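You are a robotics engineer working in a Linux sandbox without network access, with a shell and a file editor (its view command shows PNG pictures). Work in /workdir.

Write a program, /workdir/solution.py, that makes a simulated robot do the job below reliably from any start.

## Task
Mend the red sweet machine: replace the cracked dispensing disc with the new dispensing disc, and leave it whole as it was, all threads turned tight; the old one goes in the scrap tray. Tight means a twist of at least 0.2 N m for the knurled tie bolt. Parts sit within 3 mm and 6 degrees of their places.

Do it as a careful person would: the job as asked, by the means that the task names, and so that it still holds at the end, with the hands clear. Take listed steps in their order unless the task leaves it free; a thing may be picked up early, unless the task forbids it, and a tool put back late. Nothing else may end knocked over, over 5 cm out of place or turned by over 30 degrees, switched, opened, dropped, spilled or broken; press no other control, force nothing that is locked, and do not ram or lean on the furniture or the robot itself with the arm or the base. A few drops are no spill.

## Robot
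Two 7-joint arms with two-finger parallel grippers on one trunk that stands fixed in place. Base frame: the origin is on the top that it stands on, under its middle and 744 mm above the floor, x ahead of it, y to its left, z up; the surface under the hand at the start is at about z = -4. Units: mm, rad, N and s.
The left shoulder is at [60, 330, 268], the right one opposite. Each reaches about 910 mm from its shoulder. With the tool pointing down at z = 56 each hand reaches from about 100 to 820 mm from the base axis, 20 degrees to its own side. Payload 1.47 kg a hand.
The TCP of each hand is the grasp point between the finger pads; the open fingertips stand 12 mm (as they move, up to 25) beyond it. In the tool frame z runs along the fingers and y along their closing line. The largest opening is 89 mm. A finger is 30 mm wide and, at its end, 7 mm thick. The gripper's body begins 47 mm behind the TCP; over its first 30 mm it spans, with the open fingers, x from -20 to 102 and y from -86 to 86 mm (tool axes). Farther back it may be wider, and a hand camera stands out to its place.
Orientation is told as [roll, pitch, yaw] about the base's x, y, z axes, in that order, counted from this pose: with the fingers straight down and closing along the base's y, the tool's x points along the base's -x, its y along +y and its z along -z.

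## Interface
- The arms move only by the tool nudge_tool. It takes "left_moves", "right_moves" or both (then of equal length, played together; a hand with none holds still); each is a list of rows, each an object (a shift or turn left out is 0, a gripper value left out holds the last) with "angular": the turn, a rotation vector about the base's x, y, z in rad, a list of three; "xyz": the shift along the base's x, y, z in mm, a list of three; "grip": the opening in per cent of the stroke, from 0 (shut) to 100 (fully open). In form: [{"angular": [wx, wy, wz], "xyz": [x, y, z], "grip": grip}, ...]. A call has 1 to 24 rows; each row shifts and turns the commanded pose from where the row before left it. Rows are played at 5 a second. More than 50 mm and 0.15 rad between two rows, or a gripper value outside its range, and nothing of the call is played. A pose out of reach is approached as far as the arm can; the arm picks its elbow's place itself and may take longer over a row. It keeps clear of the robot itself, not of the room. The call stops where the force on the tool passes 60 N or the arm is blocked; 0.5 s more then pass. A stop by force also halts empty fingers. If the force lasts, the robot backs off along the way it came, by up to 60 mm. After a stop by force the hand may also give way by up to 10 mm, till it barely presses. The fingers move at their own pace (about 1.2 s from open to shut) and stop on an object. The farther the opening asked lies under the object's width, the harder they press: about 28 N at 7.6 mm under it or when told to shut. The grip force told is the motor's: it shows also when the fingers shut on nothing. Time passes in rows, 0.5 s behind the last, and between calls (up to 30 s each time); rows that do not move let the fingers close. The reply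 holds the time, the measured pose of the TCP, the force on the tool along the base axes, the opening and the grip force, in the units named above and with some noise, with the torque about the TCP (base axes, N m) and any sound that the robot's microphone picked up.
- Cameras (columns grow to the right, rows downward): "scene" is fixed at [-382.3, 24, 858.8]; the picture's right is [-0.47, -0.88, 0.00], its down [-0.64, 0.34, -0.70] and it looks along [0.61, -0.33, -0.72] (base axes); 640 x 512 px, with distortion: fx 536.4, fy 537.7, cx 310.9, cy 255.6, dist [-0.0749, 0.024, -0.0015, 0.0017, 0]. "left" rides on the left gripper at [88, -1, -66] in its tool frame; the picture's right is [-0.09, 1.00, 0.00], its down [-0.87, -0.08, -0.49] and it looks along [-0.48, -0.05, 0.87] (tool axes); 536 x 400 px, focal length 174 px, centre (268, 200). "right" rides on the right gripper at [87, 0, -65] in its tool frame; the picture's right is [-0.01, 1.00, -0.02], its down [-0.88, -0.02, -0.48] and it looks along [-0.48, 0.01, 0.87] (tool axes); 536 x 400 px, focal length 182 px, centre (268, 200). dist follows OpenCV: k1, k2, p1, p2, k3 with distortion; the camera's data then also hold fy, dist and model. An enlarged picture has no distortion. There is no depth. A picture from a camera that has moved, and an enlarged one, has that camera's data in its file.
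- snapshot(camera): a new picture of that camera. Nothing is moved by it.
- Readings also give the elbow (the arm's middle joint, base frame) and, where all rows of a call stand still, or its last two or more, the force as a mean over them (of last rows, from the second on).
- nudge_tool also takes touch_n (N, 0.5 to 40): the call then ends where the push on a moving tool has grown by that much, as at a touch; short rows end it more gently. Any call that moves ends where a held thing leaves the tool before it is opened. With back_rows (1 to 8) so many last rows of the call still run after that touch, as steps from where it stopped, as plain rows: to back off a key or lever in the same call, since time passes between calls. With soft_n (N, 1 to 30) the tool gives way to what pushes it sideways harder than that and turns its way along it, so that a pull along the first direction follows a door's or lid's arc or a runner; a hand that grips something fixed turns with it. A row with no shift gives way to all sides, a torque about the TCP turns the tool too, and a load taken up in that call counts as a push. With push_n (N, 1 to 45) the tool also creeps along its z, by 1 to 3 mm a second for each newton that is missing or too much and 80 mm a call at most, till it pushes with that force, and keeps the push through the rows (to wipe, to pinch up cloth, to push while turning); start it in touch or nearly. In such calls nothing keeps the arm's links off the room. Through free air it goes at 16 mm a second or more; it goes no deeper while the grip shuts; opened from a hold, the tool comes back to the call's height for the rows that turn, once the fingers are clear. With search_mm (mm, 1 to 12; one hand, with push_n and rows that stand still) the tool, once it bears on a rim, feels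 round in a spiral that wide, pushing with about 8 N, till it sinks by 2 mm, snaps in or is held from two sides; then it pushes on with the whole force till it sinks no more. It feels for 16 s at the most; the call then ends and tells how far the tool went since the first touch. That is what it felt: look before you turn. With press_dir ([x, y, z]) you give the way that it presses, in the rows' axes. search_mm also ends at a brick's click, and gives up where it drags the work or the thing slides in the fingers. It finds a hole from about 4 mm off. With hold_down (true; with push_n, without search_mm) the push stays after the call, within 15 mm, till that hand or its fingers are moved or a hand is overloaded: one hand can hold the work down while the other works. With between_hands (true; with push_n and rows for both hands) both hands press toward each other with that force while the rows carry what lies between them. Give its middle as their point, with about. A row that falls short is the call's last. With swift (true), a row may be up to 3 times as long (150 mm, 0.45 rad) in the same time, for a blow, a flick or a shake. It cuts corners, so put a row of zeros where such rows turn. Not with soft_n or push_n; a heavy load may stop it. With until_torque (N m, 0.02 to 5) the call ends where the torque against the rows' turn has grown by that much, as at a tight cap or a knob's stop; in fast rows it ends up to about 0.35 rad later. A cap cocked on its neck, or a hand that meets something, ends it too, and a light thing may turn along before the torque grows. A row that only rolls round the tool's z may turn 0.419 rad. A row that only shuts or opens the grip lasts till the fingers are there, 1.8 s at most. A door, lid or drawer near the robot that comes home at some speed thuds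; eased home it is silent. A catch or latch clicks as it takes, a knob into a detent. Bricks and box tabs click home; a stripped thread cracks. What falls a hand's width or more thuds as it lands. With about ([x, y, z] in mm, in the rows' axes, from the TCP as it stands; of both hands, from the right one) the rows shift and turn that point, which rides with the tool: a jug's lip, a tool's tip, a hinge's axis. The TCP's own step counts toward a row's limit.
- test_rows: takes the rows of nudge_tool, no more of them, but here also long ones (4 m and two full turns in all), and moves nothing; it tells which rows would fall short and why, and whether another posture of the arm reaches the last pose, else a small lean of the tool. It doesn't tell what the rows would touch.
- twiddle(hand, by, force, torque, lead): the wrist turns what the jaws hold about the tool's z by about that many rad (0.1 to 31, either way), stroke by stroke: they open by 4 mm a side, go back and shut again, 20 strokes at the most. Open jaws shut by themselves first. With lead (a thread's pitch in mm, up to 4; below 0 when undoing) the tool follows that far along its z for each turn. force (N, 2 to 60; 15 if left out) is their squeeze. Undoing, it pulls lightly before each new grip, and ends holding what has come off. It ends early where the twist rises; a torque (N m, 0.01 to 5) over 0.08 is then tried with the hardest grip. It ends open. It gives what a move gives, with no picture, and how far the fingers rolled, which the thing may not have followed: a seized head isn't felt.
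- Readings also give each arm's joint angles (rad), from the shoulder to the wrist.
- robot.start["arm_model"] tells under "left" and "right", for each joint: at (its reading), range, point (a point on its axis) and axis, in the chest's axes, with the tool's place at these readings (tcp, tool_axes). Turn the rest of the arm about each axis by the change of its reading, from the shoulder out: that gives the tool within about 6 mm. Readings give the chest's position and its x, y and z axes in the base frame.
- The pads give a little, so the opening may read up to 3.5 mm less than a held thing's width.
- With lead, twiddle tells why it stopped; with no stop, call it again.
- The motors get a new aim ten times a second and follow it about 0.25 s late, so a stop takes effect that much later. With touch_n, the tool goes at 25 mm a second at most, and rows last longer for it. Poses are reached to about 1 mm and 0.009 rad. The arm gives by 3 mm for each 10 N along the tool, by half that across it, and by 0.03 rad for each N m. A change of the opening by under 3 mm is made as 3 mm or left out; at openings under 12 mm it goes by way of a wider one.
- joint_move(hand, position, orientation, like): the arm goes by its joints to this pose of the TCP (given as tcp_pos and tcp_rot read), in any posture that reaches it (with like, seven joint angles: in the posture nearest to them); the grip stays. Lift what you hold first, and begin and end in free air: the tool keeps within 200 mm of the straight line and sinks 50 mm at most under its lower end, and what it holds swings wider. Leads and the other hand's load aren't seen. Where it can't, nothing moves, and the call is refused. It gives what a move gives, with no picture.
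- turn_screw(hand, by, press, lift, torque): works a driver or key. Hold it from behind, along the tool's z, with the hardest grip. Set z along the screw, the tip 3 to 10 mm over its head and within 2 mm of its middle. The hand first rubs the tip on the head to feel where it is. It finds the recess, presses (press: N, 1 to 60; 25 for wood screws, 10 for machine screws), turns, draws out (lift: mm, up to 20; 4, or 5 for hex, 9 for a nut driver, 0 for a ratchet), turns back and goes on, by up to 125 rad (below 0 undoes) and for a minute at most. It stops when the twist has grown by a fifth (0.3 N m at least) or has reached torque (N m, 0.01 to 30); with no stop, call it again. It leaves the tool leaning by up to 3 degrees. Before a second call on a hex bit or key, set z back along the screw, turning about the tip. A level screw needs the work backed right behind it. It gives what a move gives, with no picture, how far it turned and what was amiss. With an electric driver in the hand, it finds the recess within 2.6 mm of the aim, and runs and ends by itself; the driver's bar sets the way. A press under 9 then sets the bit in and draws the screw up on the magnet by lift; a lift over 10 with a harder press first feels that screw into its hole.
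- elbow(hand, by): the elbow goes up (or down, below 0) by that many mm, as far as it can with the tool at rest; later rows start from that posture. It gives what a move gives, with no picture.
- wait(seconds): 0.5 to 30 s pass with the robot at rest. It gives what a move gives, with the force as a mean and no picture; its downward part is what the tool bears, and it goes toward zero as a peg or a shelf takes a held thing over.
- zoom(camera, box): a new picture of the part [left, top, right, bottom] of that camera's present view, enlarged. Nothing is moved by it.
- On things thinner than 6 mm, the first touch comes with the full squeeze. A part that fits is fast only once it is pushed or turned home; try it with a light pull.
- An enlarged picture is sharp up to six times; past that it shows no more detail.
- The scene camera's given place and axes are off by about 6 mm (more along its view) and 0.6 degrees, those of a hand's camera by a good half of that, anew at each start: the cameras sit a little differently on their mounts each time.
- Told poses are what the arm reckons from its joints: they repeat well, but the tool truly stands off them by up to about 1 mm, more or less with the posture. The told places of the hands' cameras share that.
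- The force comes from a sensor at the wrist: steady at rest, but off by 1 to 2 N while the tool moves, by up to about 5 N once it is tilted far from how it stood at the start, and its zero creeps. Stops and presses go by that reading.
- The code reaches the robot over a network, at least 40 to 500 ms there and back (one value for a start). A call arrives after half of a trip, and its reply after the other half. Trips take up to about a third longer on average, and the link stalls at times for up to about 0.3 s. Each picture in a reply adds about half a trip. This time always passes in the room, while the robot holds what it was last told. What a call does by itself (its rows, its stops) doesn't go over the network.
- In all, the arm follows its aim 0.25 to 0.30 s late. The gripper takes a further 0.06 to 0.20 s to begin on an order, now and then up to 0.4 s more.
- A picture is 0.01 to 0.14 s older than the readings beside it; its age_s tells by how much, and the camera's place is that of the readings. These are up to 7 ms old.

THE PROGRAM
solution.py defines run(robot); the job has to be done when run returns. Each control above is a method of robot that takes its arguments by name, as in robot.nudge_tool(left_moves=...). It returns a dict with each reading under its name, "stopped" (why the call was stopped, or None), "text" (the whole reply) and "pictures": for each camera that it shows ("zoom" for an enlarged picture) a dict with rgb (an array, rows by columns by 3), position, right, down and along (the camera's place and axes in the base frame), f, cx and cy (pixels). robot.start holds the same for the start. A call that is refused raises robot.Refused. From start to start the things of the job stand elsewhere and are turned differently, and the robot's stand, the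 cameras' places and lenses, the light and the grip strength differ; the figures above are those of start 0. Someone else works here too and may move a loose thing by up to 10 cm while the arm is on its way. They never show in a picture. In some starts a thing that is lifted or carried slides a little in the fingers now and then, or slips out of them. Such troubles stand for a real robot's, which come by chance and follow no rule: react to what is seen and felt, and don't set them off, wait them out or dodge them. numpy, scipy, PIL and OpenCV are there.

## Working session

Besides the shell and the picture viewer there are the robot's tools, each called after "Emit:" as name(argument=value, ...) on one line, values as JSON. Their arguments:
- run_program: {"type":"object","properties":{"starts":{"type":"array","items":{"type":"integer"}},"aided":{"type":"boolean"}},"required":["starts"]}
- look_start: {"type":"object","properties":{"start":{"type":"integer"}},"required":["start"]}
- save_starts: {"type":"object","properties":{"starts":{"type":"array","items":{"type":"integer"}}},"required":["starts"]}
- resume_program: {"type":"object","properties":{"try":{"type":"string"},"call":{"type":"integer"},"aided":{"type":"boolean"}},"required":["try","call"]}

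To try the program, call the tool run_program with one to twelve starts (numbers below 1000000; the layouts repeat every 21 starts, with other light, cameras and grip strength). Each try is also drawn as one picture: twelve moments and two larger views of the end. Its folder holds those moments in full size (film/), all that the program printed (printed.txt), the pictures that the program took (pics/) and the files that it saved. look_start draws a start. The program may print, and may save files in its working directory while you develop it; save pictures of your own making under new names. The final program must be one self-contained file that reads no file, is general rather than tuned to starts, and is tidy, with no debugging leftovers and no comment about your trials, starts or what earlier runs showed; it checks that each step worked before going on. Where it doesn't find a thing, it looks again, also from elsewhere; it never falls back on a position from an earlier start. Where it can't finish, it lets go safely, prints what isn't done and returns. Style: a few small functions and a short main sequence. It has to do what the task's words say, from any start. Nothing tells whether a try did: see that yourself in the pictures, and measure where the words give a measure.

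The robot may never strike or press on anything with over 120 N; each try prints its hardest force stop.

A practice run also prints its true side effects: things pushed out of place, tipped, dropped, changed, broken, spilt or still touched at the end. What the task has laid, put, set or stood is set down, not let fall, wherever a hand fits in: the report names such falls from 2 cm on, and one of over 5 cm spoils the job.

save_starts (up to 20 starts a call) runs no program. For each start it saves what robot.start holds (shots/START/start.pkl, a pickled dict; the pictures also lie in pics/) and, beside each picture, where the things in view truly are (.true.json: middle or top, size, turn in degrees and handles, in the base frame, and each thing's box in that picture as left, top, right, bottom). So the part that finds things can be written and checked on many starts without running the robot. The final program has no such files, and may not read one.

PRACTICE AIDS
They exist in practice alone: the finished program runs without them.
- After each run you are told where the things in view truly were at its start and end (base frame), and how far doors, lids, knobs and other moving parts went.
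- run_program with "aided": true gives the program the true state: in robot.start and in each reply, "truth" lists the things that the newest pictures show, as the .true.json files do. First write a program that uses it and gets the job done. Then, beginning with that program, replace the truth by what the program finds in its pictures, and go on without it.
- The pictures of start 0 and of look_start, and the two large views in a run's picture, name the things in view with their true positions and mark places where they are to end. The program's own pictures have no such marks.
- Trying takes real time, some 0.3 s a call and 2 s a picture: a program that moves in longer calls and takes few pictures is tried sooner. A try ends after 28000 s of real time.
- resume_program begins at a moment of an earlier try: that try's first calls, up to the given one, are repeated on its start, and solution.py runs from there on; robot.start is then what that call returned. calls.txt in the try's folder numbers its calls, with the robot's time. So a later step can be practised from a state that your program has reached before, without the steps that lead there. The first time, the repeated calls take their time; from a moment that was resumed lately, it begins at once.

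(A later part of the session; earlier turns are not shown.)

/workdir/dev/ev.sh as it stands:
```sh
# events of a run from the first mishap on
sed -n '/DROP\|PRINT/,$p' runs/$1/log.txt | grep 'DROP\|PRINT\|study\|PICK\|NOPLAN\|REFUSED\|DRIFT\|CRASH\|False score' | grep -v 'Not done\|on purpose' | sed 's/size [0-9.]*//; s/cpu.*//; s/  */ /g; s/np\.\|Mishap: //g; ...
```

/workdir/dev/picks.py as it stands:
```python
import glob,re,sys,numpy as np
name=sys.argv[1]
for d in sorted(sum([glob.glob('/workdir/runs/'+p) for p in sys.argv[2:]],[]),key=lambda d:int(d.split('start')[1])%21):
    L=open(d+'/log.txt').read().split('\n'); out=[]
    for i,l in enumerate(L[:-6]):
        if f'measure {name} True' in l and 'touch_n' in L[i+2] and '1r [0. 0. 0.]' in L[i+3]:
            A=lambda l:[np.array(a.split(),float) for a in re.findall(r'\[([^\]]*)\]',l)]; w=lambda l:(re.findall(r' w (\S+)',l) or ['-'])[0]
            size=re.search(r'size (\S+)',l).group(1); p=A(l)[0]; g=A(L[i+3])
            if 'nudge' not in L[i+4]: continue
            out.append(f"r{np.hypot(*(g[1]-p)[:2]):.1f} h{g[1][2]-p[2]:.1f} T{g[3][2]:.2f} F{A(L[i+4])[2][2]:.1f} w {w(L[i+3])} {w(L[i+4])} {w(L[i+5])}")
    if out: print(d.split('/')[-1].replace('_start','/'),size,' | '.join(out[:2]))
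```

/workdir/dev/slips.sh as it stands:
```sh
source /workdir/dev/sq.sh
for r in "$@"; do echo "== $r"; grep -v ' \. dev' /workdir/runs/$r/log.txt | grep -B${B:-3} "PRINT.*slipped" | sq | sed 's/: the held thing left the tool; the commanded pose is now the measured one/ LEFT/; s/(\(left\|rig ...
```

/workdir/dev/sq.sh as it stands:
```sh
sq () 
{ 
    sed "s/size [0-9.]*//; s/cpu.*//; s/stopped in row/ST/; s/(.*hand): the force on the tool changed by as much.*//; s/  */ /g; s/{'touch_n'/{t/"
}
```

```bash
cd /workdir; source dev/sq.sh; bash dev/ev.sh 036_start166 | cut -c1-200; n=$(grep -n "does not go into" runs/036_start166/log.txt | head -1 | cut -d: -f1); sed -n "$((n-68)),$((n-36))p" runs/036_start166/log.txt | sq | cut -c1-200; echo ...; sed -n "$((n-3)),\$p" runs/036_start166/log.txt | sq | cut -c1-200 | grep -v "joint\|dev\| 1r \[0. 0. 0.\]"
```

```text
260.4 PRINT the arm does not get into the posture that it needs.
567.9 PRINT the collar slipped out of the fingers.
595.8 study collar wide 0.47 close 0.45 tilt 0 (False_, False) 
618.6 PRINT the collar slipped out of the fingers.
662.4 study collar wide 0.45 close 0.44 tilt 0 (False_, False) 
845.1 PRINT the tie bolt does not go into its seat.
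912.0 DRIFT 1 gap -3 [ 1.13 -1.35 0.36 2.8 0.35 1.67 2.16] [ 1.13 -1.36 0.35 2.8 0.35 1.67 2.17]
929.6 DRIFT 2 gap -0 [ 1.13 -1.34 0.35 2.8 0.34 1.66 2.17] [ 1.13 -1.35 0.35 2.81 0.34 1.66 2.17]
938.6 DRIFT 3 gap -1 [ 1.14 -1.34 0.35 2.81 0.34 1.66 2.17] [ 1.13 -1.35 0.36 2.81 0.35 1.67 2.17]
956.2 DRIFT 1 gap -1 [ 1.13 -1.35 0.36 2.81 0.34 1.66 2.17] [ 1.13 -1.35 0.35 2.81 0.35 1.66 2.17]
987.0 DRIFT 1 gap -3 [ 1.14 -1.36 0.36 2.82 0.35 1.66 2.17] [ 1.14 -1.36 0.36 2.82 0.35 1.66 2.17]
997.9 DRIFT 1 gap -1 [ 1.14 -1.35 0.36 2.82 0.34 1.66 2.17] [ 1.14 -1.36 0.35 2.82 0.35 1.66 2.17]
1008.7 DRIFT 2 gap -1 [ 1.14 -1.35 0.36 2.82 0.35 1.65 2.17] [ 1.13 -1.36 0.36 2.82 0.35 1.66 2.17]
375 759.5 . nudge r 1r [-0.2 0.4 0. ] 0.00 > [ 34.2 -174.1 236.5] F [ 0.7 -0.5 -0.9] T [0.07 0.1 0. ] w 26.5 
376 762.1 . nudge r 10r [ 0. 0. -18.2] 0.00 {t: 3} > [ 34.1 -173.9 223.5] F [ 0.8 -0.4 -1. ] T [0.07 0.13 0. ] w 26.5 ST 10 
377 763.4 . nudge r 1r [0. 0. 0.] 0.00 > [ 34. -173.9 223.5] F [ 0.9 -0.5 0.8] T [0.08 0.13 0. ] w 38.0 
378 764.8 . nudge r 4r [ 0.1 0. 110. ] -0.00 > [ 34. -174.2 333.2] F [ 0.8 -0.2 0.6] T [0.04 0.12 0. ] w 38.0 
379 764.8 measure lid True score 0.71 [ 33.73 -173.53 171.08] yaw -0.0 moved [0.24 0.29 0.35] 
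379 764.8 ===== fit tie bolt
380 769.2 . joint r [ 0.25 -0.64 -0.45 2.41 -0.08 1.45 1.67] > [ 331.5 -381.2 273.9] F [ 0.8 -0.1 0.7] T [0. 0.11 0.02] w 38.0 
381 771.9 . joint r [-1.38 -0.04 -0.87 2.37 0.01 1.31 2.29] > [-116. -557.9 124.7] F [ 0.7 -0.3 0.8] T [-0.03 0.17 0.02] w 38.0 
382 774.1 . joint r [-2.51 0.33 -1.17 2.1 -0.04 1.43 2.54] > [-226. -116.1 159.7] F [ 0.7 -0.4 0.6] T [0.01 0.15 0.01] w 38.0 
383 774.1 measure tie bolt True score 0.34 [-207.98 -116.47 7.1 ] yaw -178.3 moved [ 0.1 -0.11 0. ] 
384 776.0 . nudge r 3r [ -0.3 -0.9 -114.5] 0.01 > [-226.7 -117.2 44.9] F [ 0.8 -0.2 0.9] T [-0.03 0.2 -0.02] w 40.8 
385 777.9 . nudge r 6r [ 0.4 0.2 -21.7] 0.00 {t: 4} > [-226.1 -117.6 23.3] F [ 0.7 -0.5 0.7] T [0.01 0.18 0.01] w 40.8 
386 779.4 . nudge r 1r [0. 0. 0.] 0.00 > [-226.1 -117.4 23.3] F [ 0.8 -0.3 1. ] T [0.03 0.2 0.03] w 28.0 
387 780.3 . nudge r 1r [ 0. 0. 10.] 0.00 > [-226. -117.8 33.1] F [ 0.8 -0.3 0.4] T [-0.01 0.22 0. ] w 28.0 
388 783.1 . nudge r 10r [ -0.1 0.4 126.2] -0.00 > [-226.3 -117.7 159. ] F [ 0.9 -0.4 0. ] T [0.02 0.19 0.01] w 28.0 
389 787.3 . joint r [-1.27 -0.14 -0.88 2.41 -0.38 1.39 2.85] > [-146.8 -518.4 142.7] F [ 0.7 -0.2 0.1] T [-0.06 0.1 0.03] w 28.0 
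390 790.8 . joint r [ 0.07 -0.59 -0.58 2.38 0.35 1.8 0.93] > [ 272.8 -341.1 310.5] F [ 1. -0.4 -0.1] T [-0.01 0.08 0.06] w 28.0 
391 793.4 . joint r [ 1.59 -1.05 -0.56 2.49 0.38 1.83 1.41] > [ 47.5 -174.2 368.9] F [ 1.2 -0.5 0.4] T [ 0.1 -0.04 -0.04] w 28.0 
392 793.4 held tie bolt None score 0.39 [ 0.01 -0.01 -4.38] [0.21] 
393 794.8 . nudge r 1r [ 0.4 0.2 -11.6] -0.01 > [ 47.7 -173.8 357.3] F [ 0.6 -0.2 0.3] T [ 0.07 -0.09 -0.02] w 28.0 
394 795.7 . nudge r 1r [ 0.2 -0.2 0. ] 0.00 > [ 47.7 -173.9 357.4] F [ 0.8 -0.4 0.3] T [ 0.09 -0.07 -0.03] w 28.0 
395 797.4 . nudge r 24r [ 0. 0. -47.7] 0.00 {t: 3} > [ 47.9 -174.1 351.5] F [ 0.8 -0.4 0.8] T [ 0.11 0. -0.04] w 28.0 ST 5 
396 798.2 . nudge r 1r [0. 0. 3.] 0.00 > [ 47.8 -174.4 354.4] F [ 0.8 -0.5 0.2] T [ 0.1 -0.06 -0.04] w 28.0 
397 799.1 . nudge r 1r [-0.4 0.9 0. ] 0.00 > [ 48.1 -172.6 354.4] F [ 0.9 -0.7 0.2] T [ 0.11 -0.04 -0.06] w 28.0 
398 800.5 . nudge r 24r [ 0. 0. -47.3] 0.00 {t: 3} > [ 48.1 -172.7 351.2] F [ 0.4 -0.4 0.8] T [ 0.1 -0.02 -0.03] w 28.0 ST 4 
399 801.5 . nudge r 1r [0. 0. 3.] 0.00 > [ 48. -172.8 354.5] F [ 0.7 -0.4 0.3] T [ 0.09 -0.07 -0.03] w 28.0 
400 802.4 . nudge r 1r [-0. -2.2 0. ] 0.00 > [ 47.8 -175.8 354.1] F [ 0.9 -0.5 0.1] T [ 0.1 -0.02 -0.05] w 28.0 
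401 803.7 . nudge r 24r [ 0. 0. -47.9] 0.00 {t: 3} > [ 48. -175.3 351.6] F [ 1. -0.5 1.1] T [ 0.11 -0.03 -0.05] w 28.0 ST 4 
402 804.6 . nudge r 1r [0. 0. 3.] 0.00 > [ 47.8 -175.4 354.3] F [ 0.8 -0.6 0.1] T [ 0.12 -0.04 -0.07] w 28.0 
403 805.4 . nudge r 1r [0.8 2.4 0. ] 0.00 > [ 48.5 -173.3 354.3] F [ 0.5 -0.5 0.1] T [ 0.1 -0.07 -0.05] w 28.0 
404 806.8 . nudge r 24r [ 0. 0. -47.3] 0.00 {t: 3} > [ 48.3 -173.4 351.4] F [ 0.7 -0.5 1. ] T [ 0.1 -0.06 -0.04] w 28.0 ST 4 
405 807.7 . nudge r 1r [0. 0. 3.] 0.00 > [ 48.4 -173.3 354.1] F [ 0.5 -0.3 0.3] T [ 0.08 -0.09 -0.02] w 28.0 
406 808.5 . nudge r 1r [-1.9 -0.9 0. ] 0.00 > [ 47.2 -174. 353.8] F [ 0.6 -0.4 0.3] T [ 0.09 -0.07 -0.04] w 28.0 
...
439 842.8 . nudge r 1r [ 0.9 -5.5 0. ] 0.00 > [ 47.6 -177. 354.1] F [ 0.6 -0.7 0.3] T [ 0.11 -0.08 -0.06] w 28.0 
440 844.2 . nudge r 24r [ 0. 0. -47.9] 0.00 {t: 3} > [ 47.9 -176.9 351.6] F [ 0.7 -0.8 0.9] T [ 0.12 -0.02 -0.07] w 28.0 ST 4 
441 845.1 . nudge r 1r [0. 0. 3.] 0.00 > [ 47.8 -177.2 354.3] F [ 1. -0.5 -0.1] T [ 0.1 0. -0.04] w 28.0 
441 845.1 PRINT Mishap: the tie bolt does not go into its seat.
442 846.4 . nudge r 3r [ 0. 0. 40.] 0.00 > [ 47.6 -176.9 394.9] F [ 1. -0.8 0.2] T [ 0.14 -0.03 -0.07] w 28.0 
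446 853.8 . nudge r 4r [ -0.6 -0.1 -90.8] -0.00 > [-208.4 -170.7 68.6] F [ 0.9 -0.5 0.1] T [-0.03 0.18 0.05] w 28.0 
447 857.9 . nudge r 24r [ 0. 0. -70.3] 0.00 {t: 3} > [-208.1 -170.7 25.8] F [ 0.6 -0.4 -0.1] T [-0.03 0.13 0.02] w 28.0 ST 17 
449 860.7 . nudge r 4r [ 0.1 0. 110. ] 0.00 > [-207.3 -170.6 136.2] F [ 0.4 -0.9 0.2] T [0.05 0.11 0.05] w 40.8 
449 860.7 ===== fit tie bolt
451 861.8 measure tie bolt True score 0.35 [-192.45 -154.83 7.1 ] yaw -134.4 moved [-1.34 -0.51 0. ] 
452 863.5 . nudge r 3r [ -1.6 -0.6 -114.4] 0.01 > [-205.6 -168.7 44.8] F [ 0.2 -0.3 0.9] T [-0.07 0.13 0. ] w 40.8 
453 865.4 . nudge r 6r [ 0.3 0.8 -21.6] 0.01 {t: 4} > [-205.5 -167.5 23.8] F [ 0.7 -0.4 0.3] T [0. 0.13 0.04] w 40.8 
455 867.7 . nudge r 1r [ 0. 0. 10.] 0.00 > [-204.5 -167.5 33.4] F [ 0.7 -0.4 0. ] T [-0.02 0.15 0.03] w 28.0 
456 870.3 . nudge r 10r [ -0.3 0.8 126.3] -0.00 > [-205.1 -166.5 159.3] F [ 0.6 -0.3 0.1] T [-0.04 0.15 0.02] w 28.0 
459 874.1 held tie bolt None score 0.44 [ 0. -0. -0.09] [0.39] 
460 875.5 . nudge r 1r [ 0.5 -0.3 -17.6] -0.00 > [ 48.4 -174.1 351.2] F [ 0.7 -0.7 0.1] T [ 0.11 -0.06 -0.06] w 28.0 
461 876.4 . nudge r 1r [-0. 0.2 0. ] 0.00 > [ 48.3 -174.2 351.5] F [ 0.9 -0.6 0.2] T [ 0.11 -0.05 -0.05] w 28.0 
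462 881.9 . nudge r 24r [ 0. 0. -47.4] 0.00 {t: 3} > [ 48.3 -174.2 303.7] F [ 0.9 -0.5 -0.2] T [ 0.1 0. -0.04] w 28.0 
463 887.3 . nudge r 24r [ 0. 0. -47.4] 0.00 {t: 3} > [ 48.1 -174.1 255.4] F [ 1. -0.3 0.1] T [ 0.08 -0.02 -0.02] w 28.0 
464 890.7 . nudge r 15r [ 0. 0. -29.7] 0.00 {t: 3} > [ 48.4 -174.1 232.5] F [ 0.5 -0.4 1.3] T [ 0.2 -0.08 -0.01] w 28.0 ST 13 
466 893.7 . nudge r 4r [ 0. 0. 110.1] 0.00 > [ 48.6 -174.2 343.2] F [ 1. -0.4 0.4] T [ 0.09 0.01 -0.03] w 40.8 
467 893.7 measure tie bolt True score 0.52 [ 30.83 -174.54 213.26] yaw 179.4 moved [-2.66 -0.72 0. ] 
467 893.7 ===== tighten tie bolt
469 897.1 measure lid True score 0.44 [ 32.14 -174.34 170.91] yaw -0.0 moved [-1.59 -0.82 -0.17] 
470 898.6 . nudge r 2r [ 3. 0.7 -78.4] -0.00 > [ 33.8 -174.6 262.4] F [ 1. -0.7 0.8] T [0.1 0.16 0. ] w 40.8 
471 900.5 . nudge r 6r [ -0.3 0.8 -21.7] 0.01 {t: 4} > [ 33.3 -173.3 240.4] F [ 0.8 -0.1 0.4] T [0.02 0.11 0. ] w 40.8 
473 904.0 . nudge r 6r [0. 0. 0.] -1.50 {'push_n': 9, 'until_torque': 0.13} > [ 33.4 -173.7 240.6] F [ 1.1 -4.3 9.4] T [0. 0.04 0.02] w 28.0 
475 907.0 . nudge r 4r [0. 0. 0.] 1.50 > [ 33.3 -173.2 236.9] F [ 0.7 -0.5 0.7] T [0.08 0.11 0. ] w 40.8 
476 907.8 . nudge r 1r [ 0. -0.1 3.3] -0.00 > [ 33.5 -173.4 240.6] F [ 0.8 -0.5 0.5] T [ 0.08 0.12 -0.01] w 40.8 
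478 912.0 . nudge r 11r [ 0. 0. -0.5] -3.00 {'until_torque': 0.13} > [ 32.7 -174.2 240. ] F [ 0. -3.2 1.1] T [0.11 0.08 0.02] w 28.0 
478 912.0 DRIFT 1 gap -3 [ 1.13 -1.35 0.36 2.8 0.35 1.67 2.16] [ 1.13 -1.36 0.35 2.8 0.35 1.67 2.17]
480 915.6 . nudge r 8r [0. 0. 0.] 3.01 > [ 33.5 -174. 240.2] F [ 1.2 -0.3 0.7] T [0.06 0.18 0. ] w 40.8 
481 916.5 . nudge r 1r [-0.2 0.7 -0.5] -0.00 > [ 32.6 -173.4 239.3] F [ 1.1 -0.5 0.7] T [0.09 0.16 0. ] w 40.8 
483 920.9 . nudge r 11r [ 0. 0. -0.5] -3.00 {'until_torque': 0.13} > [ 32.5 -173. 239.3] F [-2.2 -2.6 1.2] T [0.01 0.14 0.02] w 28.0 
485 924.5 . nudge r 8r [0. 0. 0.] 3.00 > [ 33.3 -172.8 239.4] F [ 1. -0.6 0.7] T [0.09 0.15 0. ] w 40.8 
486 925.4 . nudge r 1r [ 0. -0.5 -0.2] -0.00 > [ 33.2 -172.8 239.5] F [ 0.9 -0.3 0.9] T [0.05 0.12 0.01] w 40.8 
488 929.6 . nudge r 11r [ 0. 0. -0.5] -3.00 {'until_torque': 0.13} > [ 33.1 -173.2 239.5] F [3.9 1.8 1. ] T [0.08 0.13 0.03] w 28.5 
488 929.6 DRIFT 2 gap -0 [ 1.13 -1.34 0.35 2.8 0.34 1.66 2.17] [ 1.13 -1.35 0.35 2.81 0.34 1.66 2.17]
490 933.2 . nudge r 8r [0. 0. 0.] 3.01 > [ 33.6 -173.2 240.1] F [ 1. -0.3 0.6] T [ 0.04 0.15 -0.01] w 40.8 
491 934.0 . nudge r 1r [-0.3 -0.1 -1.4] -0.00 > [ 32.6 -173.9 237.9] F [ 0.9 -0.4 1.2] T [0.06 0.14 0. ] w 40.8 
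493 938.6 . nudge r 11r [ 0. 0. -0.5] -3.00 {'until_torque': 0.13} > [ 32.2 -173.8 237.7] F [-1.6 -2. 0.7] T [-0.02 0.08 0.02] w 28.0 
493 938.6 DRIFT 3 gap -1 [ 1.14 -1.34 0.35 2.81 0.34 1.66 2.17] [ 1.13 -1.35 0.36 2.81 0.35 1.67 2.17]
495 942.1 . nudge r 8r [0. 0. 0.] 3.01 > [ 32.8 -174. 238. ] F [ 0.6 -0.6 0.9] T [0.07 0.09 0. ] w 40.8 
496 943.0 . nudge r 1r [0.5 0.7 0.2] -0.01 > [ 33.6 -173.1 238.5] F [ 0.8 -0.5 0.7] T [0.08 0.13 0.01] w 40.8 
498 947.5 . nudge r 11r [ 0. 0. -0.5] -3.00 {'until_torque': 0.13} > [ 32.4 -172.6 238.5] F [-2.9 -1.5 0.7] T [0.1 0.19 0.03] w 28.0 
500 951.1 . nudge r 8r [0. 0. 0.] 3.00 > [ 33.4 -172.5 238. ] F [ 1.2 -0.2 1.2] T [0.03 0.17 0. ] w 40.8 
501 951.9 . nudge r 1r [-0.1 -0.8 -0.2] 0.00 > [ 32.8 -173.6 238.2] F [ 0.9 -0.3 0.8] T [0.06 0.14 0. ] w 40.8 
503 956.2 . nudge r 11r [ 0. 0. -0.5] -3.00 {'until_torque': 0.13} > [ 32.8 -173.6 237.8] F [-1.4 1.9 0.7] T [0.08 0.14 0.03] w 28.0 
503 956.2 DRIFT 1 gap -1 [ 1.13 -1.35 0.36 2.81 0.34 1.66 2.17] [ 1.13 -1.35 0.35 2.81 0.35 1.66 2.17]
505 959.8 . nudge r 8r [0. 0. 0.] 3.00 > [ 33.3 -173.4 238.6] F [ 0.8 -0.3 1.1] T [0.05 0.12 0. ] w 40.8 
506 960.6 . nudge r 1r [ 0. 0.1 -1.3] -0.00 > [ 33.1 -173.4 236.9] F [ 0.9 -0.2 0.8] T [0.04 0.14 0. ] w 40.8 
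508 965.0 . nudge r 11r [ 0. 0. -0.5] -3.00 {'until_torque': 0.13} > [ 33. -173.9 236.6] F [-1.1 -2.9 0.7] T [0.03 0.14 0.02] w 28.0 
510 968.5 . nudge r 8r [0. 0. 0.] 3.00 > [ 33.4 -173.7 237.4] F [ 1.1 -0.5 0.8] T [0.08 0.16 0. ] w 40.8 
511 969.3 . nudge r 1r [-0.1 0.4 -0.6] -0.00 > [ 32.9 -173. 236.1] F [ 0.9 -0.1 0.9] T [ 0.02 0.14 -0.01] w 40.8 
513 975.9 . nudge r 22r [ 0. 0. -0.5] -3.00 {'until_torque': 0.13} > [ 32.3 -173.5 235.9] F [-1.4 -2.2 0.9] T [0.09 0.13 0.02] w 28.5 
515 979.5 . nudge r 8r [0. 0. 0.] 3.00 > [ 33.6 -172.8 236.2] F [ 0.8 -0.3 0.7] T [0.04 0.13 0. ] w 40.8 
516 980.3 . nudge r 1r [-0.3 -0.5 0.1] -0.01 > [ 33. -173.1 235.6] F [ 0.9 -0.4 0.8] T [0.07 0.14 0. ] w 40.8 
518 987.0 . nudge r 22r [ 0. 0. -0.5] -3.00 {'until_torque': 0.13} > [ 32.5 -173.5 235.6] F [-0.4 -1.6 0.6] T [-0.04 0.08 -0.02] w 28.0 
518 987.0 DRIFT 1 gap -3 [ 1.14 -1.36 0.36 2.82 0.35 1.66 2.17] [ 1.14 -1.36 0.36 2.82 0.35 1.66 2.17]
520 990.5 . nudge r 8r [0. 0. 0.] 3.00 > [ 32.9 -173.4 236.2] F [ 1. -0.3 0.8] T [ 0.06 0.15 -0.01] w 40.8 
521 991.4 . nudge r 1r [ 0.4 0.1 -0.3] -0.00 > [ 32.9 -173.5 236.1] F [ 1. -0.5 0.7] T [0.09 0.15 0. ] w 40.8 
523 997.9 . nudge r 22r [ 0. 0. -0.5] -3.00 {'until_torque': 0.13} > [ 33.1 -173.9 235.8] F [-1.9 -2.3 0.8] T [0.09 0.15 0.02] w 28.5 
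523 997.9 DRIFT 1 gap -1 [ 1.14 -1.35 0.36 2.82 0.34 1.66 2.17] [ 1.14 -1.36 0.35 2.82 0.35 1.66 2.17]
525 1001.4 . nudge r 8r [0. 0. 0.] 3.01 > [ 32.8 -173.8 236.3] F [ 0.6 -0.4 0.6] T [ 0.05 0.1 -0.01] w 40.8 
526 1002.2 . nudge r 1r [ 0.5 0.5 -0.9] -0.01 > [ 33.4 -173. 235.8] F [ 1. -0.4 0.8] T [0.07 0.15 0. ] w 40.8 
528 1008.7 . nudge r 22r [ 0. 0. -0.5] -3.00 {'until_torque': 0.13} > [ 33.1 -173.5 235. ] F [-2. -2.8 1.7] T [0.06 0.1 0.02] w 28.0 
528 1008.7 DRIFT 2 gap -1 [ 1.14 -1.35 0.36 2.82 0.35 1.65 2.17] [ 1.13 -1.36 0.36 2.82 0.35 1.66 2.17]
530 1012.0 . nudge r 8r [0. 0. 0.] 3.01 > [ 33.6 -173.3 235.4] F [ 0.7 -0.4 0.8] T [0.06 0.11 0. ] w 40.8 
531 1012.9 . nudge r 1r [-0.3 0. -0.5] -0.00 > [ 33.5 -173.4 235.3] F [ 0.9 -0.4 0.9] T [0.07 0.14 0.01] w 40.8 
533 1019.6 . nudge r 22r [ 0. 0. -0.5] -3.00 {'until_torque': 0.13} > [ 33.3 -172.7 234.2] F [-0.9 -1.6 0.8] T [ 0.19 -0.01 0. ] w 28.5 
535 1023.1 . nudge r 8r [0. 0. 0.] 3.00 > [ 33.4 -172.4 234.7] F [ 1. -0.5 0.8] T [0.08 0.15 0. ] w 40.8 
536 1024.0 . nudge r 1r [-0.1 -0.9 0.2] -0.00 > [ 33.2 -174.1 234.5] F [ 1.1 -0.6 0.8] T [0.09 0.16 0. ] w 40.8 
538 1027.2 . nudge r 22r [ 0. 0. -0.5] -3.00 {'until_torque': 0.13} > [ 33. -173.9 234.3] F [0. 1.2 1. ] T [-0.04 0.31 -0.01] w 28.0 ST 6 (right hand): the torque grew by the amount asked; the command
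540 1029.5 . nudge r 2r [0. 0. 0.] 0.59 > [ 33.1 -173.9 234.1] F [ 1.1 -0.9 0.6] T [ 0.13 0.16 -0.01] w 40.8 
541 1030.4 . nudge r 1r [0.2 0.6 0.8] -0.00 > [ 33.1 -174. 235.5] F [ 1.2 -0.6 0.6] T [ 0.1 0.19 -0.01] w 40.8 
543 1038.7 . nudge r 24r [0. 0. 0.] -0.70 {'push_n': 9, 'until_torque': 0.36000000000000004} > [ 32.7 -172.9 235.3] F [-0.1 -0.8 0.9] T [ 0.29 0.37 -0.12] w 28.0 ST 15 (right hand): the torque grew by
545 1041.4 . nudge r 4r [ 0. -0.1 110. ] -0.00 > [ 32.9 -173.5 345.5] F [ 1.2 -0.5 0.9] T [0.08 0.18 0. ] w 40.8 
```

```bash
cd /workdir; B=8 bash dev/slips.sh 036_start147 | cut -c1-220; python3 dev/picks.py collar '03[056]_*' | cut -c1-200 | tail -90
```

```text
== 036_start147
===== take_off collar
. joint r [ 0.92 -0.79 0.1 2.67 0.07 1.27 -2.05] > [ 189.2 -112. 234.1] F [-0.2 -0.3 -0.4] T [ 0.03 -0.03 0. ] w 24.1 
measure collar True score 0.42 [ 181.71 -157.72 74.4 ] yaw -49.9 moved [-1.14 0.4 -1.12] 
. nudge r 3r [ -1.4 0.6 -94.6] -0.00 > [ 187.8 -111.6 139.5] F [-0.4 -0.3 -0.2] T [ 0.02 -0.05 0. ] w 28.9 
. nudge r 6r [ -0. 0.2 -22. ] 0.00 {t: 4} > [ 187.9 -111.4 117.1] F [-0.1 -0.1 -0.2] T [ 0. -0.02 0. ] w 28.9 
. nudge r 1r [0. 0. 0.] 0.00 > [ 187.7 -112.7 116.6] F [ 0.3 -3.3 1. ] T [-0.01 -0.03 0.07] w 16.3 
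. nudge r 1r [ 0. 0. 10.] 0.00 > [ 187.6 -112.5 126.2] F [ 1.6 -2.9 -1.5] T [-0.06 -0.09 0.13] w 16.3 
. nudge r 8r [ 0.1 -0.2 105.4] -0.00 > [ 187.8 -111.6 180.4] F [-0.1 0. -0.2] T [-0.01 -0.02 0. ] w 0.0 ST 5  LEFT 
the collar
030/126 0.945 r46.8 h42.5 T-0.03 F-1.1 w 16.8 16.8 16.8 | r46.3 h42.3 T-0.03 F-0.6 w 16.8 16.8 16.8
036/147 0.944 r45.4 h42.2 T0.07 F-1.5 w 16.3 16.3 0.0 | r47.4 h42.8 T0.00 F-1.1 w 17.0 17.0 17.0
030/127 1.037 r51.4 h45.2 T0.01 F-1.6 w 18.0 18.0 18.0 | r51.1 h45.2 T0.00 F-2.0 w 18.4 18.4 18.4
036/148 1.038 r51.4 h44.9 T-0.03 F-1.3 w 18.0 18.0 18.0 | r51.0 h45.4 T0.01 F-1.4 w 18.0 18.0 18.0
035/106 1.040 r51.3 h44.7 T0.00 F-0.9 w 18.0 18.0 18.0 | r52.2 h45.6 T0.01 F-0.1 w 18.0 18.0 18.0
036/149 1.030 r50.6 h45.0 T0.03 F-0.9 w 18.0 18.0 18.0 | r51.5 h44.8 T0.01 F-0.8 w 17.7 17.7 17.7
030/128 1.029 r51.3 h44.5 T-0.03 F-1.9 w 18.0 18.0 18.0 | r51.4 h44.9 T-0.01 F-2.2 w 18.0 18.0 18.0
036/150 1.003 r49.5 h44.8 T-0.03 F-2.2 w 17.6 17.6 17.6 | r49.8 h43.8 T0.00 F-2.6 w 17.6 17.6 17.6
030/129 1.003 r49.7 h44.7 T0.03 F-3.5 w 18.0 18.0 18.0 | r49.5 h44.4 T-0.02 F-3.4 w 18.0 18.0 18.0
030/130 0.957 r46.7 h43.2 T-0.01 F-0.8 w 17.1 17.1 17.1 | r47.5 h43.1 T0.00 F-1.2 w 17.1 17.1 17.1
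036/151 0.964 r48.5 h44.0 T0.07 F-2.0 w 16.8 16.8 16.8 | r47.3 h44.3 T0.05 F-1.2 w 16.8 16.8 16.8
035/25 0.958 r46.8 h43.0 T-0.02 F-3.3 w 17.3 17.3 17.3 | r47.0 h43.0 T0.00 F-3.2 w 17.3 17.3 17.3
030/131 0.944 r46.1 h43.0 T-0.02 F-0.9 w 17.2 17.2 17.2 | r46.7 h42.6 T-0.01 F-0.8 w 17.2 17.2 17.2
036/152 0.945 r47.0 h43.8 T-0.01 F-0.9 w 16.9 16.9 16.9 | r47.1 h43.0 T-0.01 F-1.3 w 16.6 16.6 0.0
036/153 0.969 r47.4 h43.4 T-0.03 F-2.3 w 16.7 16.7 16.7 | r47.5 h44.4 T0.01 F-2.5 w 16.7 16.7 16.7
030/132 0.961 r47.6 h43.0 T-0.02 F-1.4 w 17.3 17.3 17.3 | r47.6 h44.4 T-0.04 F-1.5 w 17.3 17.3 17.3
036/154 1.004 r49.9 h43.5 T0.01 F-1.2 w 17.5 17.5 17.5 | r49.8 h44.8 T0.02 F-1.6 w 17.1 17.1 17.1
030/133 1.002 r49.2 h44.1 T0.01 F-1.5 w 17.6 17.6 17.6 | r49.5 h43.6 T0.01 F-1.0 w 17.2 17.2 17.2
030/134 1.026 r50.9 h44.1 T-0.02 F-1.6 w 18.1 18.1 18.1 | r50.3 h44.1 T0.00 F-1.9 w 18.1 18.1 18.1
036/155 1.027 r50.7 h44.1 T-0.01 F-0.9 w 17.6 17.6 17.6 | r52.0 h46.5 T0.04 F-0.9 w 18.0 18.0 18.0
030/135 1.019 r50.0 h43.9 T-0.06 F-1.9 w 17.6 17.6 17.6 | r49.9 h44.4 T0.00 F-1.3 w 17.6 17.6 17.6
036/156 1.019 r51.2 h45.3 T-0.03 F-1.3 w 18.0 18.0 18.0 | r50.3 h45.1 T0.02 F-1.2 w 18.0 18.0 0.0
030/136 0.999 r49.8 h44.2 T0.02 F-1.3 w 17.6 17.6 17.6 | r49.9 h44.7 T0.01 F-1.0 w 17.6 17.6 17.6
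030/137 1.021 r51.2 h44.8 T-0.01 F-0.4 w 18.0 18.0 18.0 | r50.4 h44.4 T0.01 F-0.2 w 17.6 17.6 17.6
035/138 1.034 r51.1 h44.6 T0.03 F-1.5 w 18.0 18.0 18.0 | r52.0 h45.3 T0.03 F-1.5 w 17.6 17.6 17.6
035/139 1.007 r50.4 h44.7 T0.02 F-1.6 w 18.0 18.0 18.0 | r49.4 h44.1 T0.06 F-2.0 w 17.7 17.7 17.7
035/140 1.050 r51.4 h45.1 T0.00 F-0.9 w 18.0 18.0 18.0 | r51.7 h43.3 T0.01 F-0.9 w 17.7 17.7 17.7
035/141 0.985 r48.6 h44.0 T-0.03 F-1.6 w 17.6 17.6 17.6 | r48.4 h43.6 T-0.01 F-1.3 w 17.6 17.6 17.6
035/142 0.992 r48.8 h43.1 T0.01 F-2.4 w 17.7 17.7 17.7 | r49.3 h45.0 T-0.01 F-2.5 w 17.7 17.7 17.7
035/143 0.966 r47.7 h43.4 T0.01 F-1.9 w 17.1 17.1 17.1 | r47.6 h43.2 T0.01 F-2.1 w 17.1 17.1 17.1
035/144 0.967 r47.9 h42.9 T0.11 F-1.3 w 17.1 17.1 17.1 | r49.0 h43.2 T0.00 F-0.8 w 16.7 16.3 16.3
035/145 0.964 r47.9 h46.1 T0.19 F-3.4 w 16.3 16.0 0.0 | r48.0 h46.6 T-0.09 F-3.9 w 15.6 15.2 0.0
035/40 0.974 r49.0 h46.5 T0.22 F-1.9 w 16.9 16.4 14.0 | r48.2 h43.8 T-0.01 F-1.3 w 16.9 16.9 16.9
036/166 0.967 r48.1 h43.1 T0.02 F-0.6 w 16.8 16.8 16.8 | r46.8 h43.8 T0.00 F-0.5 w 16.8 16.8 0.0
036/145 0.968 r48.8 h44.4 T0.01 F-3.4 w 16.7 16.7 16.7 | r48.1 h43.9 T0.07 F-3.4 w 16.7 16.7 16.7
035/146 0.969 r48.2 h43.1 T-0.07 F-1.8 w 17.2 17.2 17.2 | r48.0 h43.9 T-0.01 F-1.0 w 17.2 17.2 17.2
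```

```bash
cd /workdir; source dev/sq.sh; for d in runs/02[0-9]_* runs/03[056]_*; do [ -f $d/log.txt ] && grep -B3 "PRINT.*slipped" $d/log.txt | grep -v " dev \|DRIFT\|^--" | grep -B1 PRINT | sq | sed 's/(right hand).*//; s/(left hand).*//; s/PRINT.*the \(.*\) slipped.*/SLIP \1/' | grep -v '^--' | paste - - | sed "s|^|${d#runs/} |" | cut -c1-190; done
```

```text
024_start19 134 226.2 . nudge r 21r [ 0. 0. -60.] 0.00 {t: 3} > [-214.1 -138. 63.7] F [-0.3 -0.1 -0.4] T [ 0.04 -0.05 -0.01] w 0.0 ST 1 	134 226.2 SLIP tie bolt
024_start19 251 404.7 . nudge r 9r [ 0. 0. 114.9] 0.00 > [ 38.4 -170.5 230.4] F [ 0. 0.2 -0.3] T [-0.03 -0.01 0.01] w 0.0 ST 9 	251 404.7 SLIP cracked disc
024_start19 462 712.2 . nudge r 9r [ 0. 0. 114.4] 0.00 > [ 508.7 -388.7 162.2] F [-0.7 0.3 0.1] T [-0.06 -0.12 0. ] w 0.0 ST 6 	462 712.2 SLIP globe
024_start19 474 729.0 . nudge r 9r [ 0. 0. 113.8] 0.00 > [ 541.7 -422.3 172. ] F [-0.2 0.5 0. ] T [-0.07 -0.05 0. ] w 0.0 ST 7 	474 729.0 SLIP globe
025_start25 127 253.6 . nudge r 9r [ 0. 0. 115.9] 0.00 > [173.8 144.3 215. ] F [ 0.4 -0.3 -0.2] T [ 0.03 0.06 -0.01] w 0.0 ST 8 	127 253.6 SLIP collar
025_start30 109 217.4 . nudge l 3r [ 0.2 -0.4 -70.3] -0.01 > [ 419.1 -145. 93.8] F [ 0. -0.2 0.1] T [0.03 0. 0. ] w 0.0 ST 3 	109 217.4 SLIP lid
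025_start40 173 302.2 . joint r [ 1.46 -0.88 0.27 2.7 -0.1 1.3 1.57] > [ 72.5 -90.4 241.5] F [-0.1 0.3 -0.2] T [-0.05 -0.03 -0.01] w 0.0 stopped 	173 302.2 SLIP collar
026_start3 142 269.1 . nudge l 3r [ -0.1 0.1 -70.7] 0.01 > [572.4 4.9 85. ] F [-0.1 0.5 0.1] T [-0.05 -0.03 0. ] w 0.0 ST 3 	142 269.1 SLIP collar
028_start106  99 197.9 . nudge r 11r [ 0. 0. 144.7] 0.00 > [363.7 71.4 167.7] F [-1.3 0.3 -0.5] T [ 0.06 0.13 -0.02] w 0.0 ST 11 	 99 197.9 SLIP tie bolt
028_start107 119 248.9 . nudge r 9r [ 0. 0. 115.] 0.00 > [ 463.1 -228.3 297.8] F [-0.1 0. 0.1] T [ 0. -0.01 -0.01] w 0.0 ST 8 	119 248.9 SLIP globe
028_start107 314 805.2 . nudge r 9r [ 0. 0. 115.] 0.00 > [ 369.4 -210.3 256.1] F [-0.3 0.1 0.3] T [ 0. -0.07 0.01] w 0.0 	314 805.2 SLIP globe
028_start112 268 734.6 . nudge l 9r [ 0. 0. 115.] 0.00 > [ 6.7 433.2 165.5] F [ 0.7 0.4 -0.3] T [-0.06 0.07 -0.08] w 0.0 	268 734.6 SLIP brush plate
028_start112 331 911.0 . nudge l 9r [ 0. 0. 115.] 0.00 > [-19.1 721.1 166.6] F [ 0.3 -0.3 -0.7] T [ 0.08 0.09 -0.02] w 0.0 	331 911.0 SLIP brush plate
029_start106 237 552.1 . nudge l 24r [ 0. 0. -70.3] 0.00 {t: 3} > [ 286.7 -204. 104.9] F [-0.2 0. -0.8] T [-0.01 -0.05 0.01] w 1.5 ST 15 	237 552.1 SLIP globe
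029_start106 269 618.9 . nudge l 8r [ 0.2 -0.7 105.7] -0.00 > [ 265.5 -168.7 215. ] F [ 0.1 -0.3 0.2] T [0.02 0.02 0. ] w 0.0 ST 8 	269 618.9 SLIP globe
030_start129 219 432.6 . nudge l 8r [ -0.4 0.5 105. ] 0.00 > [238.2 518.4 156.3] F [-0.2 -0.1 0.1] T [ 0. -0.06 0.01] w 0.0 ST 8 	219 432.6 SLIP brush plate
030_start129 287 563.2 . nudge l 8r [ 0.2 -0.6 105.4] -0.00 > [490.6 180.3 164.3] F [-0.1 0.1 -0.1] T [-0.02 -0.03 0.01] w 0.0 ST 8 	287 563.2 SLIP lid
030_start129 325 636.3 . nudge l 10r [ 0.3 -0.1 130.7] 0.00 > [411.6 103.1 111.8] F [0.1 0.4 0.6] T [-0.05 -0.06 0.06] w 0.0 ST 6 	325 636.3 SLIP tie bolt
035_start106 235 428.3 . joint r [ 0.85 -0.43 -0.27 2.23 -0.13 1.31 -0.37] > [ 376.2 -151.8 302.6] F [ 0.7 -1.1 1.1] T [0.14 0.12 0. ] w 0.0 stopped 	235 428.3 SLIP globe
035_start138 168 379.6 . nudge r 8r [ 0.6 0. 104.8] 0.00 > [ 467.8 -188.4 184.3] F [-0.3 0.1 0.2] T [ 0.01 0.01 -0.01] w 0.0 ST 4 	168 379.6 SLIP cracked disc
035_start139 124 264.4 . nudge r 8r [ 0.1 0. 105.1] -0.00 > [ 232.6 -156.8 287.2] F [ 0.5 -0.2 0.2] T [0.04 0.05 0. ] w 0.0 ST 7 	124 264.4 SLIP globe
035_start145 179 339.1 . nudge r 8r [ -0.6 2.7 107.6] -0.00 > [ 74.4 -150.3 177.7] F [ 0.2 -0.8 -0.1] T [ 0.12 0.01 -0.01] w 0.0 ST 4 	179 339.1 SLIP collar
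035_start145 211 413.7 . nudge r 8r [ -1.6 1.3 107. ] -0.00 > [ -8.2 -200. 177.8] F [ 0.2 -0.5 -0.1] T [ 0.07 0.01 -0.01] w 0.0 ST 4 	211 413.7 SLIP collar
035_start145 265 552.1 . joint r [ 1.46 -0.94 0.03 2.87 -0.06 0.93 0.29] > [ 95.8 -48.1 220.5] F [-0.2 -0.3 -0.6] T [ 0.01 -0.04 0. ] w 0.0 stopped 	265 552.1 SLIP collar
035_start25 240 461.5 . nudge r 8r [ -0.1 -0.2 105.4] -0.00 > [312.2 22.9 106.2] F [0.8 0.1 0.1] T [-0.03 0.12 0. ] w 0.0 ST 4 	240 461.5 SLIP lid
036_start145 134 254.5 . nudge r 4r [ -0.2 0.1 -90.6] -0.00 > [-207.6 -204.3 67.5] F [0. 0.6 0.2] T [-0.15 0. -0.04] w 0.0 ST 4 	134 254.5 SLIP tie bolt
036_start145 346 655.1 . joint r [ 2.29 -0.27 0.31 2.12 -0.47 0.91 1.07] > [-326.2 -23.3 357.9] F [-0.8 -2.7 7.9] T [-0.24 -0.1 -0.05] w 0.0 stopped 	346 655.1 SLIP tie bolt
036_start147 136 299.4 . nudge r 8r [ 0.1 -0.2 105.4] -0.00 > [ 187.8 -111.6 180.4] F [-0.1 0. -0.2] T [-0.01 -0.02 0. ] w 0.0 ST 5 	136 299.4 SLIP collar
036_start152 148 306.2 . nudge l 24r [ 0. 0. -70.3] 0.00 {t: 3} > [ 37.1 631.5 72.6] F [-0.1 0.6 0.1] T [-0.09 -0.03 -0.03] w 0.0 ST 4 	148 306.2 SLIP brush plate
036_start152 238 480.8 . nudge l 8r [ 0.3 0. 105.3] -0.00 > [237.8 591.6 153.5] F [-0.3 0.6 -0.3] T [-0.08 -0.06 -0.01] w 0.0 ST 8 	238 480.8 SLIP collar
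036_start153 179 353.7 . nudge l 8r [ 0.4 -0.1 105.1] 0.00 > [582.3 263.2 178. ] F [-0.2 0.2 -0.1] T [-0.02 -0.04 0. ] w 0.0 ST 5 	179 353.7 SLIP cracked disc
036_start154 157 309.1 . nudge l 8r [ 0.4 -0.6 104.4] 0.00 > [187.7 189.3 153.8] F [ 0. -0.1 0.1] T [ 0.01 0. -0.01] w 0.0 ST 1 	157 309.1 SLIP brush plate
036_start156 213 465.0 . nudge l 8r [ 0.4 0.5 105.4] 0.00 > [518.5 621.2 148. ] F [ 0.4 -0.1 1.3] T [0.03 0.05 0.01] w 0.0 ST 8 	213 465.0 SLIP collar
036_start156 235 524.2 . nudge l 8r [ 0.2 -0.4 104.7] -0.00 > [506.6 671.5 107.9] F [-0.3 0.7 0.3] T [-0.09 -0.03 0. ] w 0.0 ST 5 	235 524.2 SLIP collar
036_start166 286 567.9 . nudge r 8r [ 0.3 0.8 104.6] 0.00 > [ 524.1 -420. 117. ] F [ 0.6 -0.5 1. ] T [ 0.08 0.1 -0.01] w 0.0 ST 6 	286 567.9 SLIP collar
036_start166 310 618.6 . joint r [-0.17 0.14 -0.03 2.11 0. 0.9 2.43] > [ 533.7 -425.8 151.1] F [ 0.9 -0.4 0.5] T [ 0.07 0.14 -0.01] w 0.0 stopped 	310 618.6 SLIP collar
```

```bash
cd /workdir; grep -n 'Part("collar"' -A3 runs/030_start126/solution.py runs/035_start138/solution.py | cut -c1-220 | grep holds; B=8 bash dev/slips.sh 036_start152 036_start156 036_start166 | cut -c1-200
```

```text
runs/030_start126/solution.py-239-             holds=[(17, pinches(49.5, 33, 19, (-2.3, -1.9, -1.5, 1.5, 1.9, 2.3), tilts[:3])),
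runs/035_start138/solution.py-239-             holds=[(17, pinches(49.5, 33, 19, (-2.3, -1.9, -1.5, 1.5, 1.9, 2.3), tilts[:3])),
== 036_start152
. nudge l 6r [ -0.5 -0.6 -22.1] -0.00 {t: 4} > [136. 148.4 133.4] F [0.2 0.2 0.2] T [-0.04 0.01 0. ] w 29.2 
. nudge l 1r [0. 0. 0.] 0.00 > [136.1 148.5 133.4] F [0.5 0.6 0.6] T [-0.04 0. 0. ] w 15.8 
. nudge l 1r [ 0. 0. 10.] 0.00 > [136.1 148.5 142.5] F [ 0.3 0.2 -0.2] T [-0.03 0.05 0. ] w 15.8 
. nudge l 8r [ 0. 0. 105.9] 0.00 > [135.9 148.6 248.5] F [0.2 0.2 0. ] T [-0.05 0.02 0. ] w 15.8 
. joint l [ 0.16 -0.52 -0.48 2.62 -0.06 1.25 -2.5 ] > [309.6 388.8 174.3] F [-0.1 0.1 -0.3] T [-0.02 -0.03 0. ] w 15.8 
. joint l [-1.27 -0.4 -0.53 2.61 0.07 1.04 -2.15] > [ 35.6 630.7 153. ] F [ 0. 0.5 -0.1] T [-0.07 -0.01 -0.03] w 15.8 
. nudge l 3r [ 0.6 0.7 -69.8] 0.00 > [ 37. 631.1 82.7] F [-0.1 1. -0.5] T [-0.13 -0.02 -0.05] w 15.8 
. nudge l 24r [ 0. 0. -70.3] 0.00 {t: 3} > [ 37.1 631.5 72.6] F [-0.1 0.6 0.1] T [-0.09 -0.03 -0.03] w 0.0 ST 4  LEFT 
the brush plate
. joint l [ 1.56 -1.16 -1.02 2.72 -1.05 1.8 0.37] > [306.2 323.7 144.4] F [-0.2 0.3 -0.1] T [-0.04 -0.02 -0.02] w 28.8 
. joint l [-0.9 -0.43 -0.07 2.69 -0.04 0.87 0.87] > [236.9 591.8 151. ] F [-0.4 0.4 -0.2] T [-0.06 -0.06 -0.02] w 28.8 
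measure collar True score 0.44 [192.25 579.83 -5.69] yaw 12.3 moved [ 0.18 -0.55 0.61] 
. nudge l 3r [ 0.8 -0.7 -91.5] 0.00 > [239.1 591.3 60.8] F [-0.4 0.2 -0.1] T [-0.02 -0.06 -0.01] w 28.8 
. nudge l 6r [ -1.4 -0.2 -23.3] -0.00 {t: 4} > [237.8 591.3 37.2] F [-0.4 0.5 -0.1] T [-0.08 -0.05 0. ] w 28.8 
. nudge l 1r [0. 0. 0.] 0.00 > [237.9 591.4 37.3] F [-0.5 -0.1 0.7] T [-0.06 -0.13 -0.01] w 16.6 
. nudge l 1r [ 0. 0. 10.] 0.00 > [237.6 591.4 47. ] F [-0.3 0.1 -1.3] T [ 0.01 -0.12 -0.01] w 16.6 
. nudge l 8r [ 0.3 0. 105.3] -0.00 > [237.8 591.6 153.5] F [-0.3 0.6 -0.3] T [-0.08 -0.06 -0.01] w 0.0 ST 8  LEFT thud
the collar
== 036_start156
===== fit collar
. joint l [-0.37 0.33 -0.21 1.85 0.08 0.98 2.12] > [517.9 621.2 153.6] F [0.1 0.5 0.2] T [-0.06 0.01 0. ] w 29.9 
measure collar True score 0.53 [538.39 667.06 -6.3 ] yaw 114.6 moved [ 0.25 -0.01 -0.29] 
. nudge l 3r [ 0.8 -0.6 -93.3] -0.00 > [519.6 619.9 60. ] F [-0.2 0.5 0.3] T [-0.06 -0.03 0. ] w 29.9 
. nudge l 6r [ -0.9 0.7 -21.7] 0.00 {t: 4} > [518.3 620.9 38.7] F [0. 0.1 0.3] T [-0.02 -0.01 0.01] w 29.9 
. nudge l 1r [0. 0. 0.] 0.00 > [518.4 620.9 38.8] F [-0.5 0.2 0.3] T [-0.05 -0.05 0.02] w 18.0 
. nudge l 1r [ 0. 0. 10.] 0.00 > [518. 620.4 48.4] F [ 0.2 0.4 -1.2] T [-0.13 0.05 0.01] w 18.0 
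. nudge l 8r [ 0.4 0.5 105.4] 0.00 > [518.5 621.2 148. ] F [ 0.4 -0.1 1.3] T [0.03 0.05 0.01] w 0.0 ST 8  LEFT 
the collar
find_again collar None score 0.46 [510.76 620.84 -6.04] yaw 114.6 moved [-27.87 -47.05 -0.94] 
. joint l [-0.26 0.41 -0.46 1.76 0.21 1.02 -0.73] > [507.2 671.2 153.8] F [-0.4 0.5 0.6] T [-0.07 -0.06 0. ] w 24.0 
measure collar True score 0.39 [510.62 620.98 -5.84] yaw 114.6 moved [-0.13 0.13 0.2 ] 
. nudge l 3r [ 0.5 0.1 -93.1] -0.00 > [508.8 671.3 60.9] F [-0.1 0.7 0.3] T [-0.11 -0.02 0. ] w 29.9 
. nudge l 6r [ -1.1 0. -22.2] 0.00 {t: 4} > [507.5 671.3 37.7] F [-0.1 0.5 0.4] T [-0.06 -0.03 0.01] w 29.9 
. nudge l 1r [0. 0. 0.] 0.00 > [507.6 670.9 38.5] F [0.3 0.5 0.6] T [0.03 0.02 0. ] w 18.0 
. nudge l 1r [ 0. 0. 10.] 0.00 > [507.4 671.3 48.8] F [-0.2 0.8 0.5] T [-0.05 -0.01 0.01] w 18.4 
. nudge l 8r [ 0.2 -0.4 104.7] -0.00 > [506.6 671.5 107.9] F [-0.3 0.7 0.3] T [-0.09 -0.03 0. ] w 0.0 ST 5  LEFT 
the collar
== 036_start166
. joint r [ 0.81 -0.6 -0.56 2.32 0.22 0.91 -0.04] > [ 458.5 -187.6 364. ] F [0.5 0. 0.4] T [-0.06 0.09 0. ] w 29.2 
. joint r [-0.05 0.1 -0.14 2.15 0.02 0.89 2.41] > [ 523.2 -421.4 150.6] F [ 0.7 -0.3 0.7] T [0.05 0.12 0.01] w 29.2 
measure collar True score 0.38 [ 499.72 -379.53 -7.59] yaw 98.4 moved [ 0.14 -0.13 0.08] 
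. nudge r 3r [ 0.2 0.3 -92.6] 0.00 > [ 523.5 -421.6 57.8] F [ 0.7 -0.7 0.6] T [0.1 0.11 0. ] w 29.2 
. nudge r 6r [ -0.1 0.5 -21.8] -0.00 {t: 4} > [ 523.7 -419.6 36.3] F [ 0.6 -0.5 0.7] T [0.08 0.1 0. ] w 29.2 
. nudge r 1r [0. 0. 0.] 0.00 > [ 523.6 -419.8 36.2] F [ 0.7 -0.2 0.8] T [-0.02 0.14 0. ] w 16.8 
. nudge r 1r [ 0. 0. 10.] 0.00 > [ 523.3 -420.6 46.6] F [ 0.6 -0.5 -0.5] T [ 0.04 0.08 -0.01] w 16.8 
. nudge r 8r [ 0.3 0.8 104.6] 0.00 > [ 524.1 -420. 117. ] F [ 0.6 -0.5 1. ] T [ 0.08 0.1 -0.01] w 0.0 ST 6  LEFT 
the collar
. joint r [-0.2 0.14 -0. 2.11 -0. 0.9 2.42] > [ 534.2 -427. 150.7] F [ 0.6 -0.2 0.8] T [0.03 0.1 0.01] w 24.0 
measure collar True score 0.39 [ 510.3 -384.93 -7.58] yaw 98.4 moved [ 0.55 -0.08 -0.17] 
. nudge r 3r [ -0.3 0.5 -92.7] -0.00 > [ 533.3 -426.1 59. ] F [ 0.8 -0.2 0.7] T [0.03 0.13 0. ] w 28.8 
. nudge r 6r [ 0.6 -0.4 -23. ] -0.00 {t: 4} > [ 534. -426.3 36. ] F [ 0.9 -0.4 0.6] T [0.06 0.14 0. ] w 28.8 
. nudge r 1r [0. 0. 0.] 0.00 > [ 533.9 -426.2 35.9] F [0.8 0. 0.8] T [-0.03 0.09 0. ] w 17.5 
. nudge r 1r [ 0. 0. 10.] 0.00 > [ 533.6 -426.6 45.8] F [ 0.4 -0.2 -0.4] T [ 0.01 0.06 -0.01] w 17.5 
. nudge r 8r [ 0.3 0.4 105.1] 0.00 > [ 533.9 -425.6 151.5] F [ 0.7 -0.2 0.6] T [ 0.04 0.12 -0.01] w 18.0 
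. joint r [-0.17 0.14 -0.03 2.11 0. 0.9 2.43] > [ 533.7 -425.8 151.1] F [ 0.9 -0.4 0.5] T [ 0.07 0.14 -0.01] w 0.0 stopped  LEFT 
the collar
```

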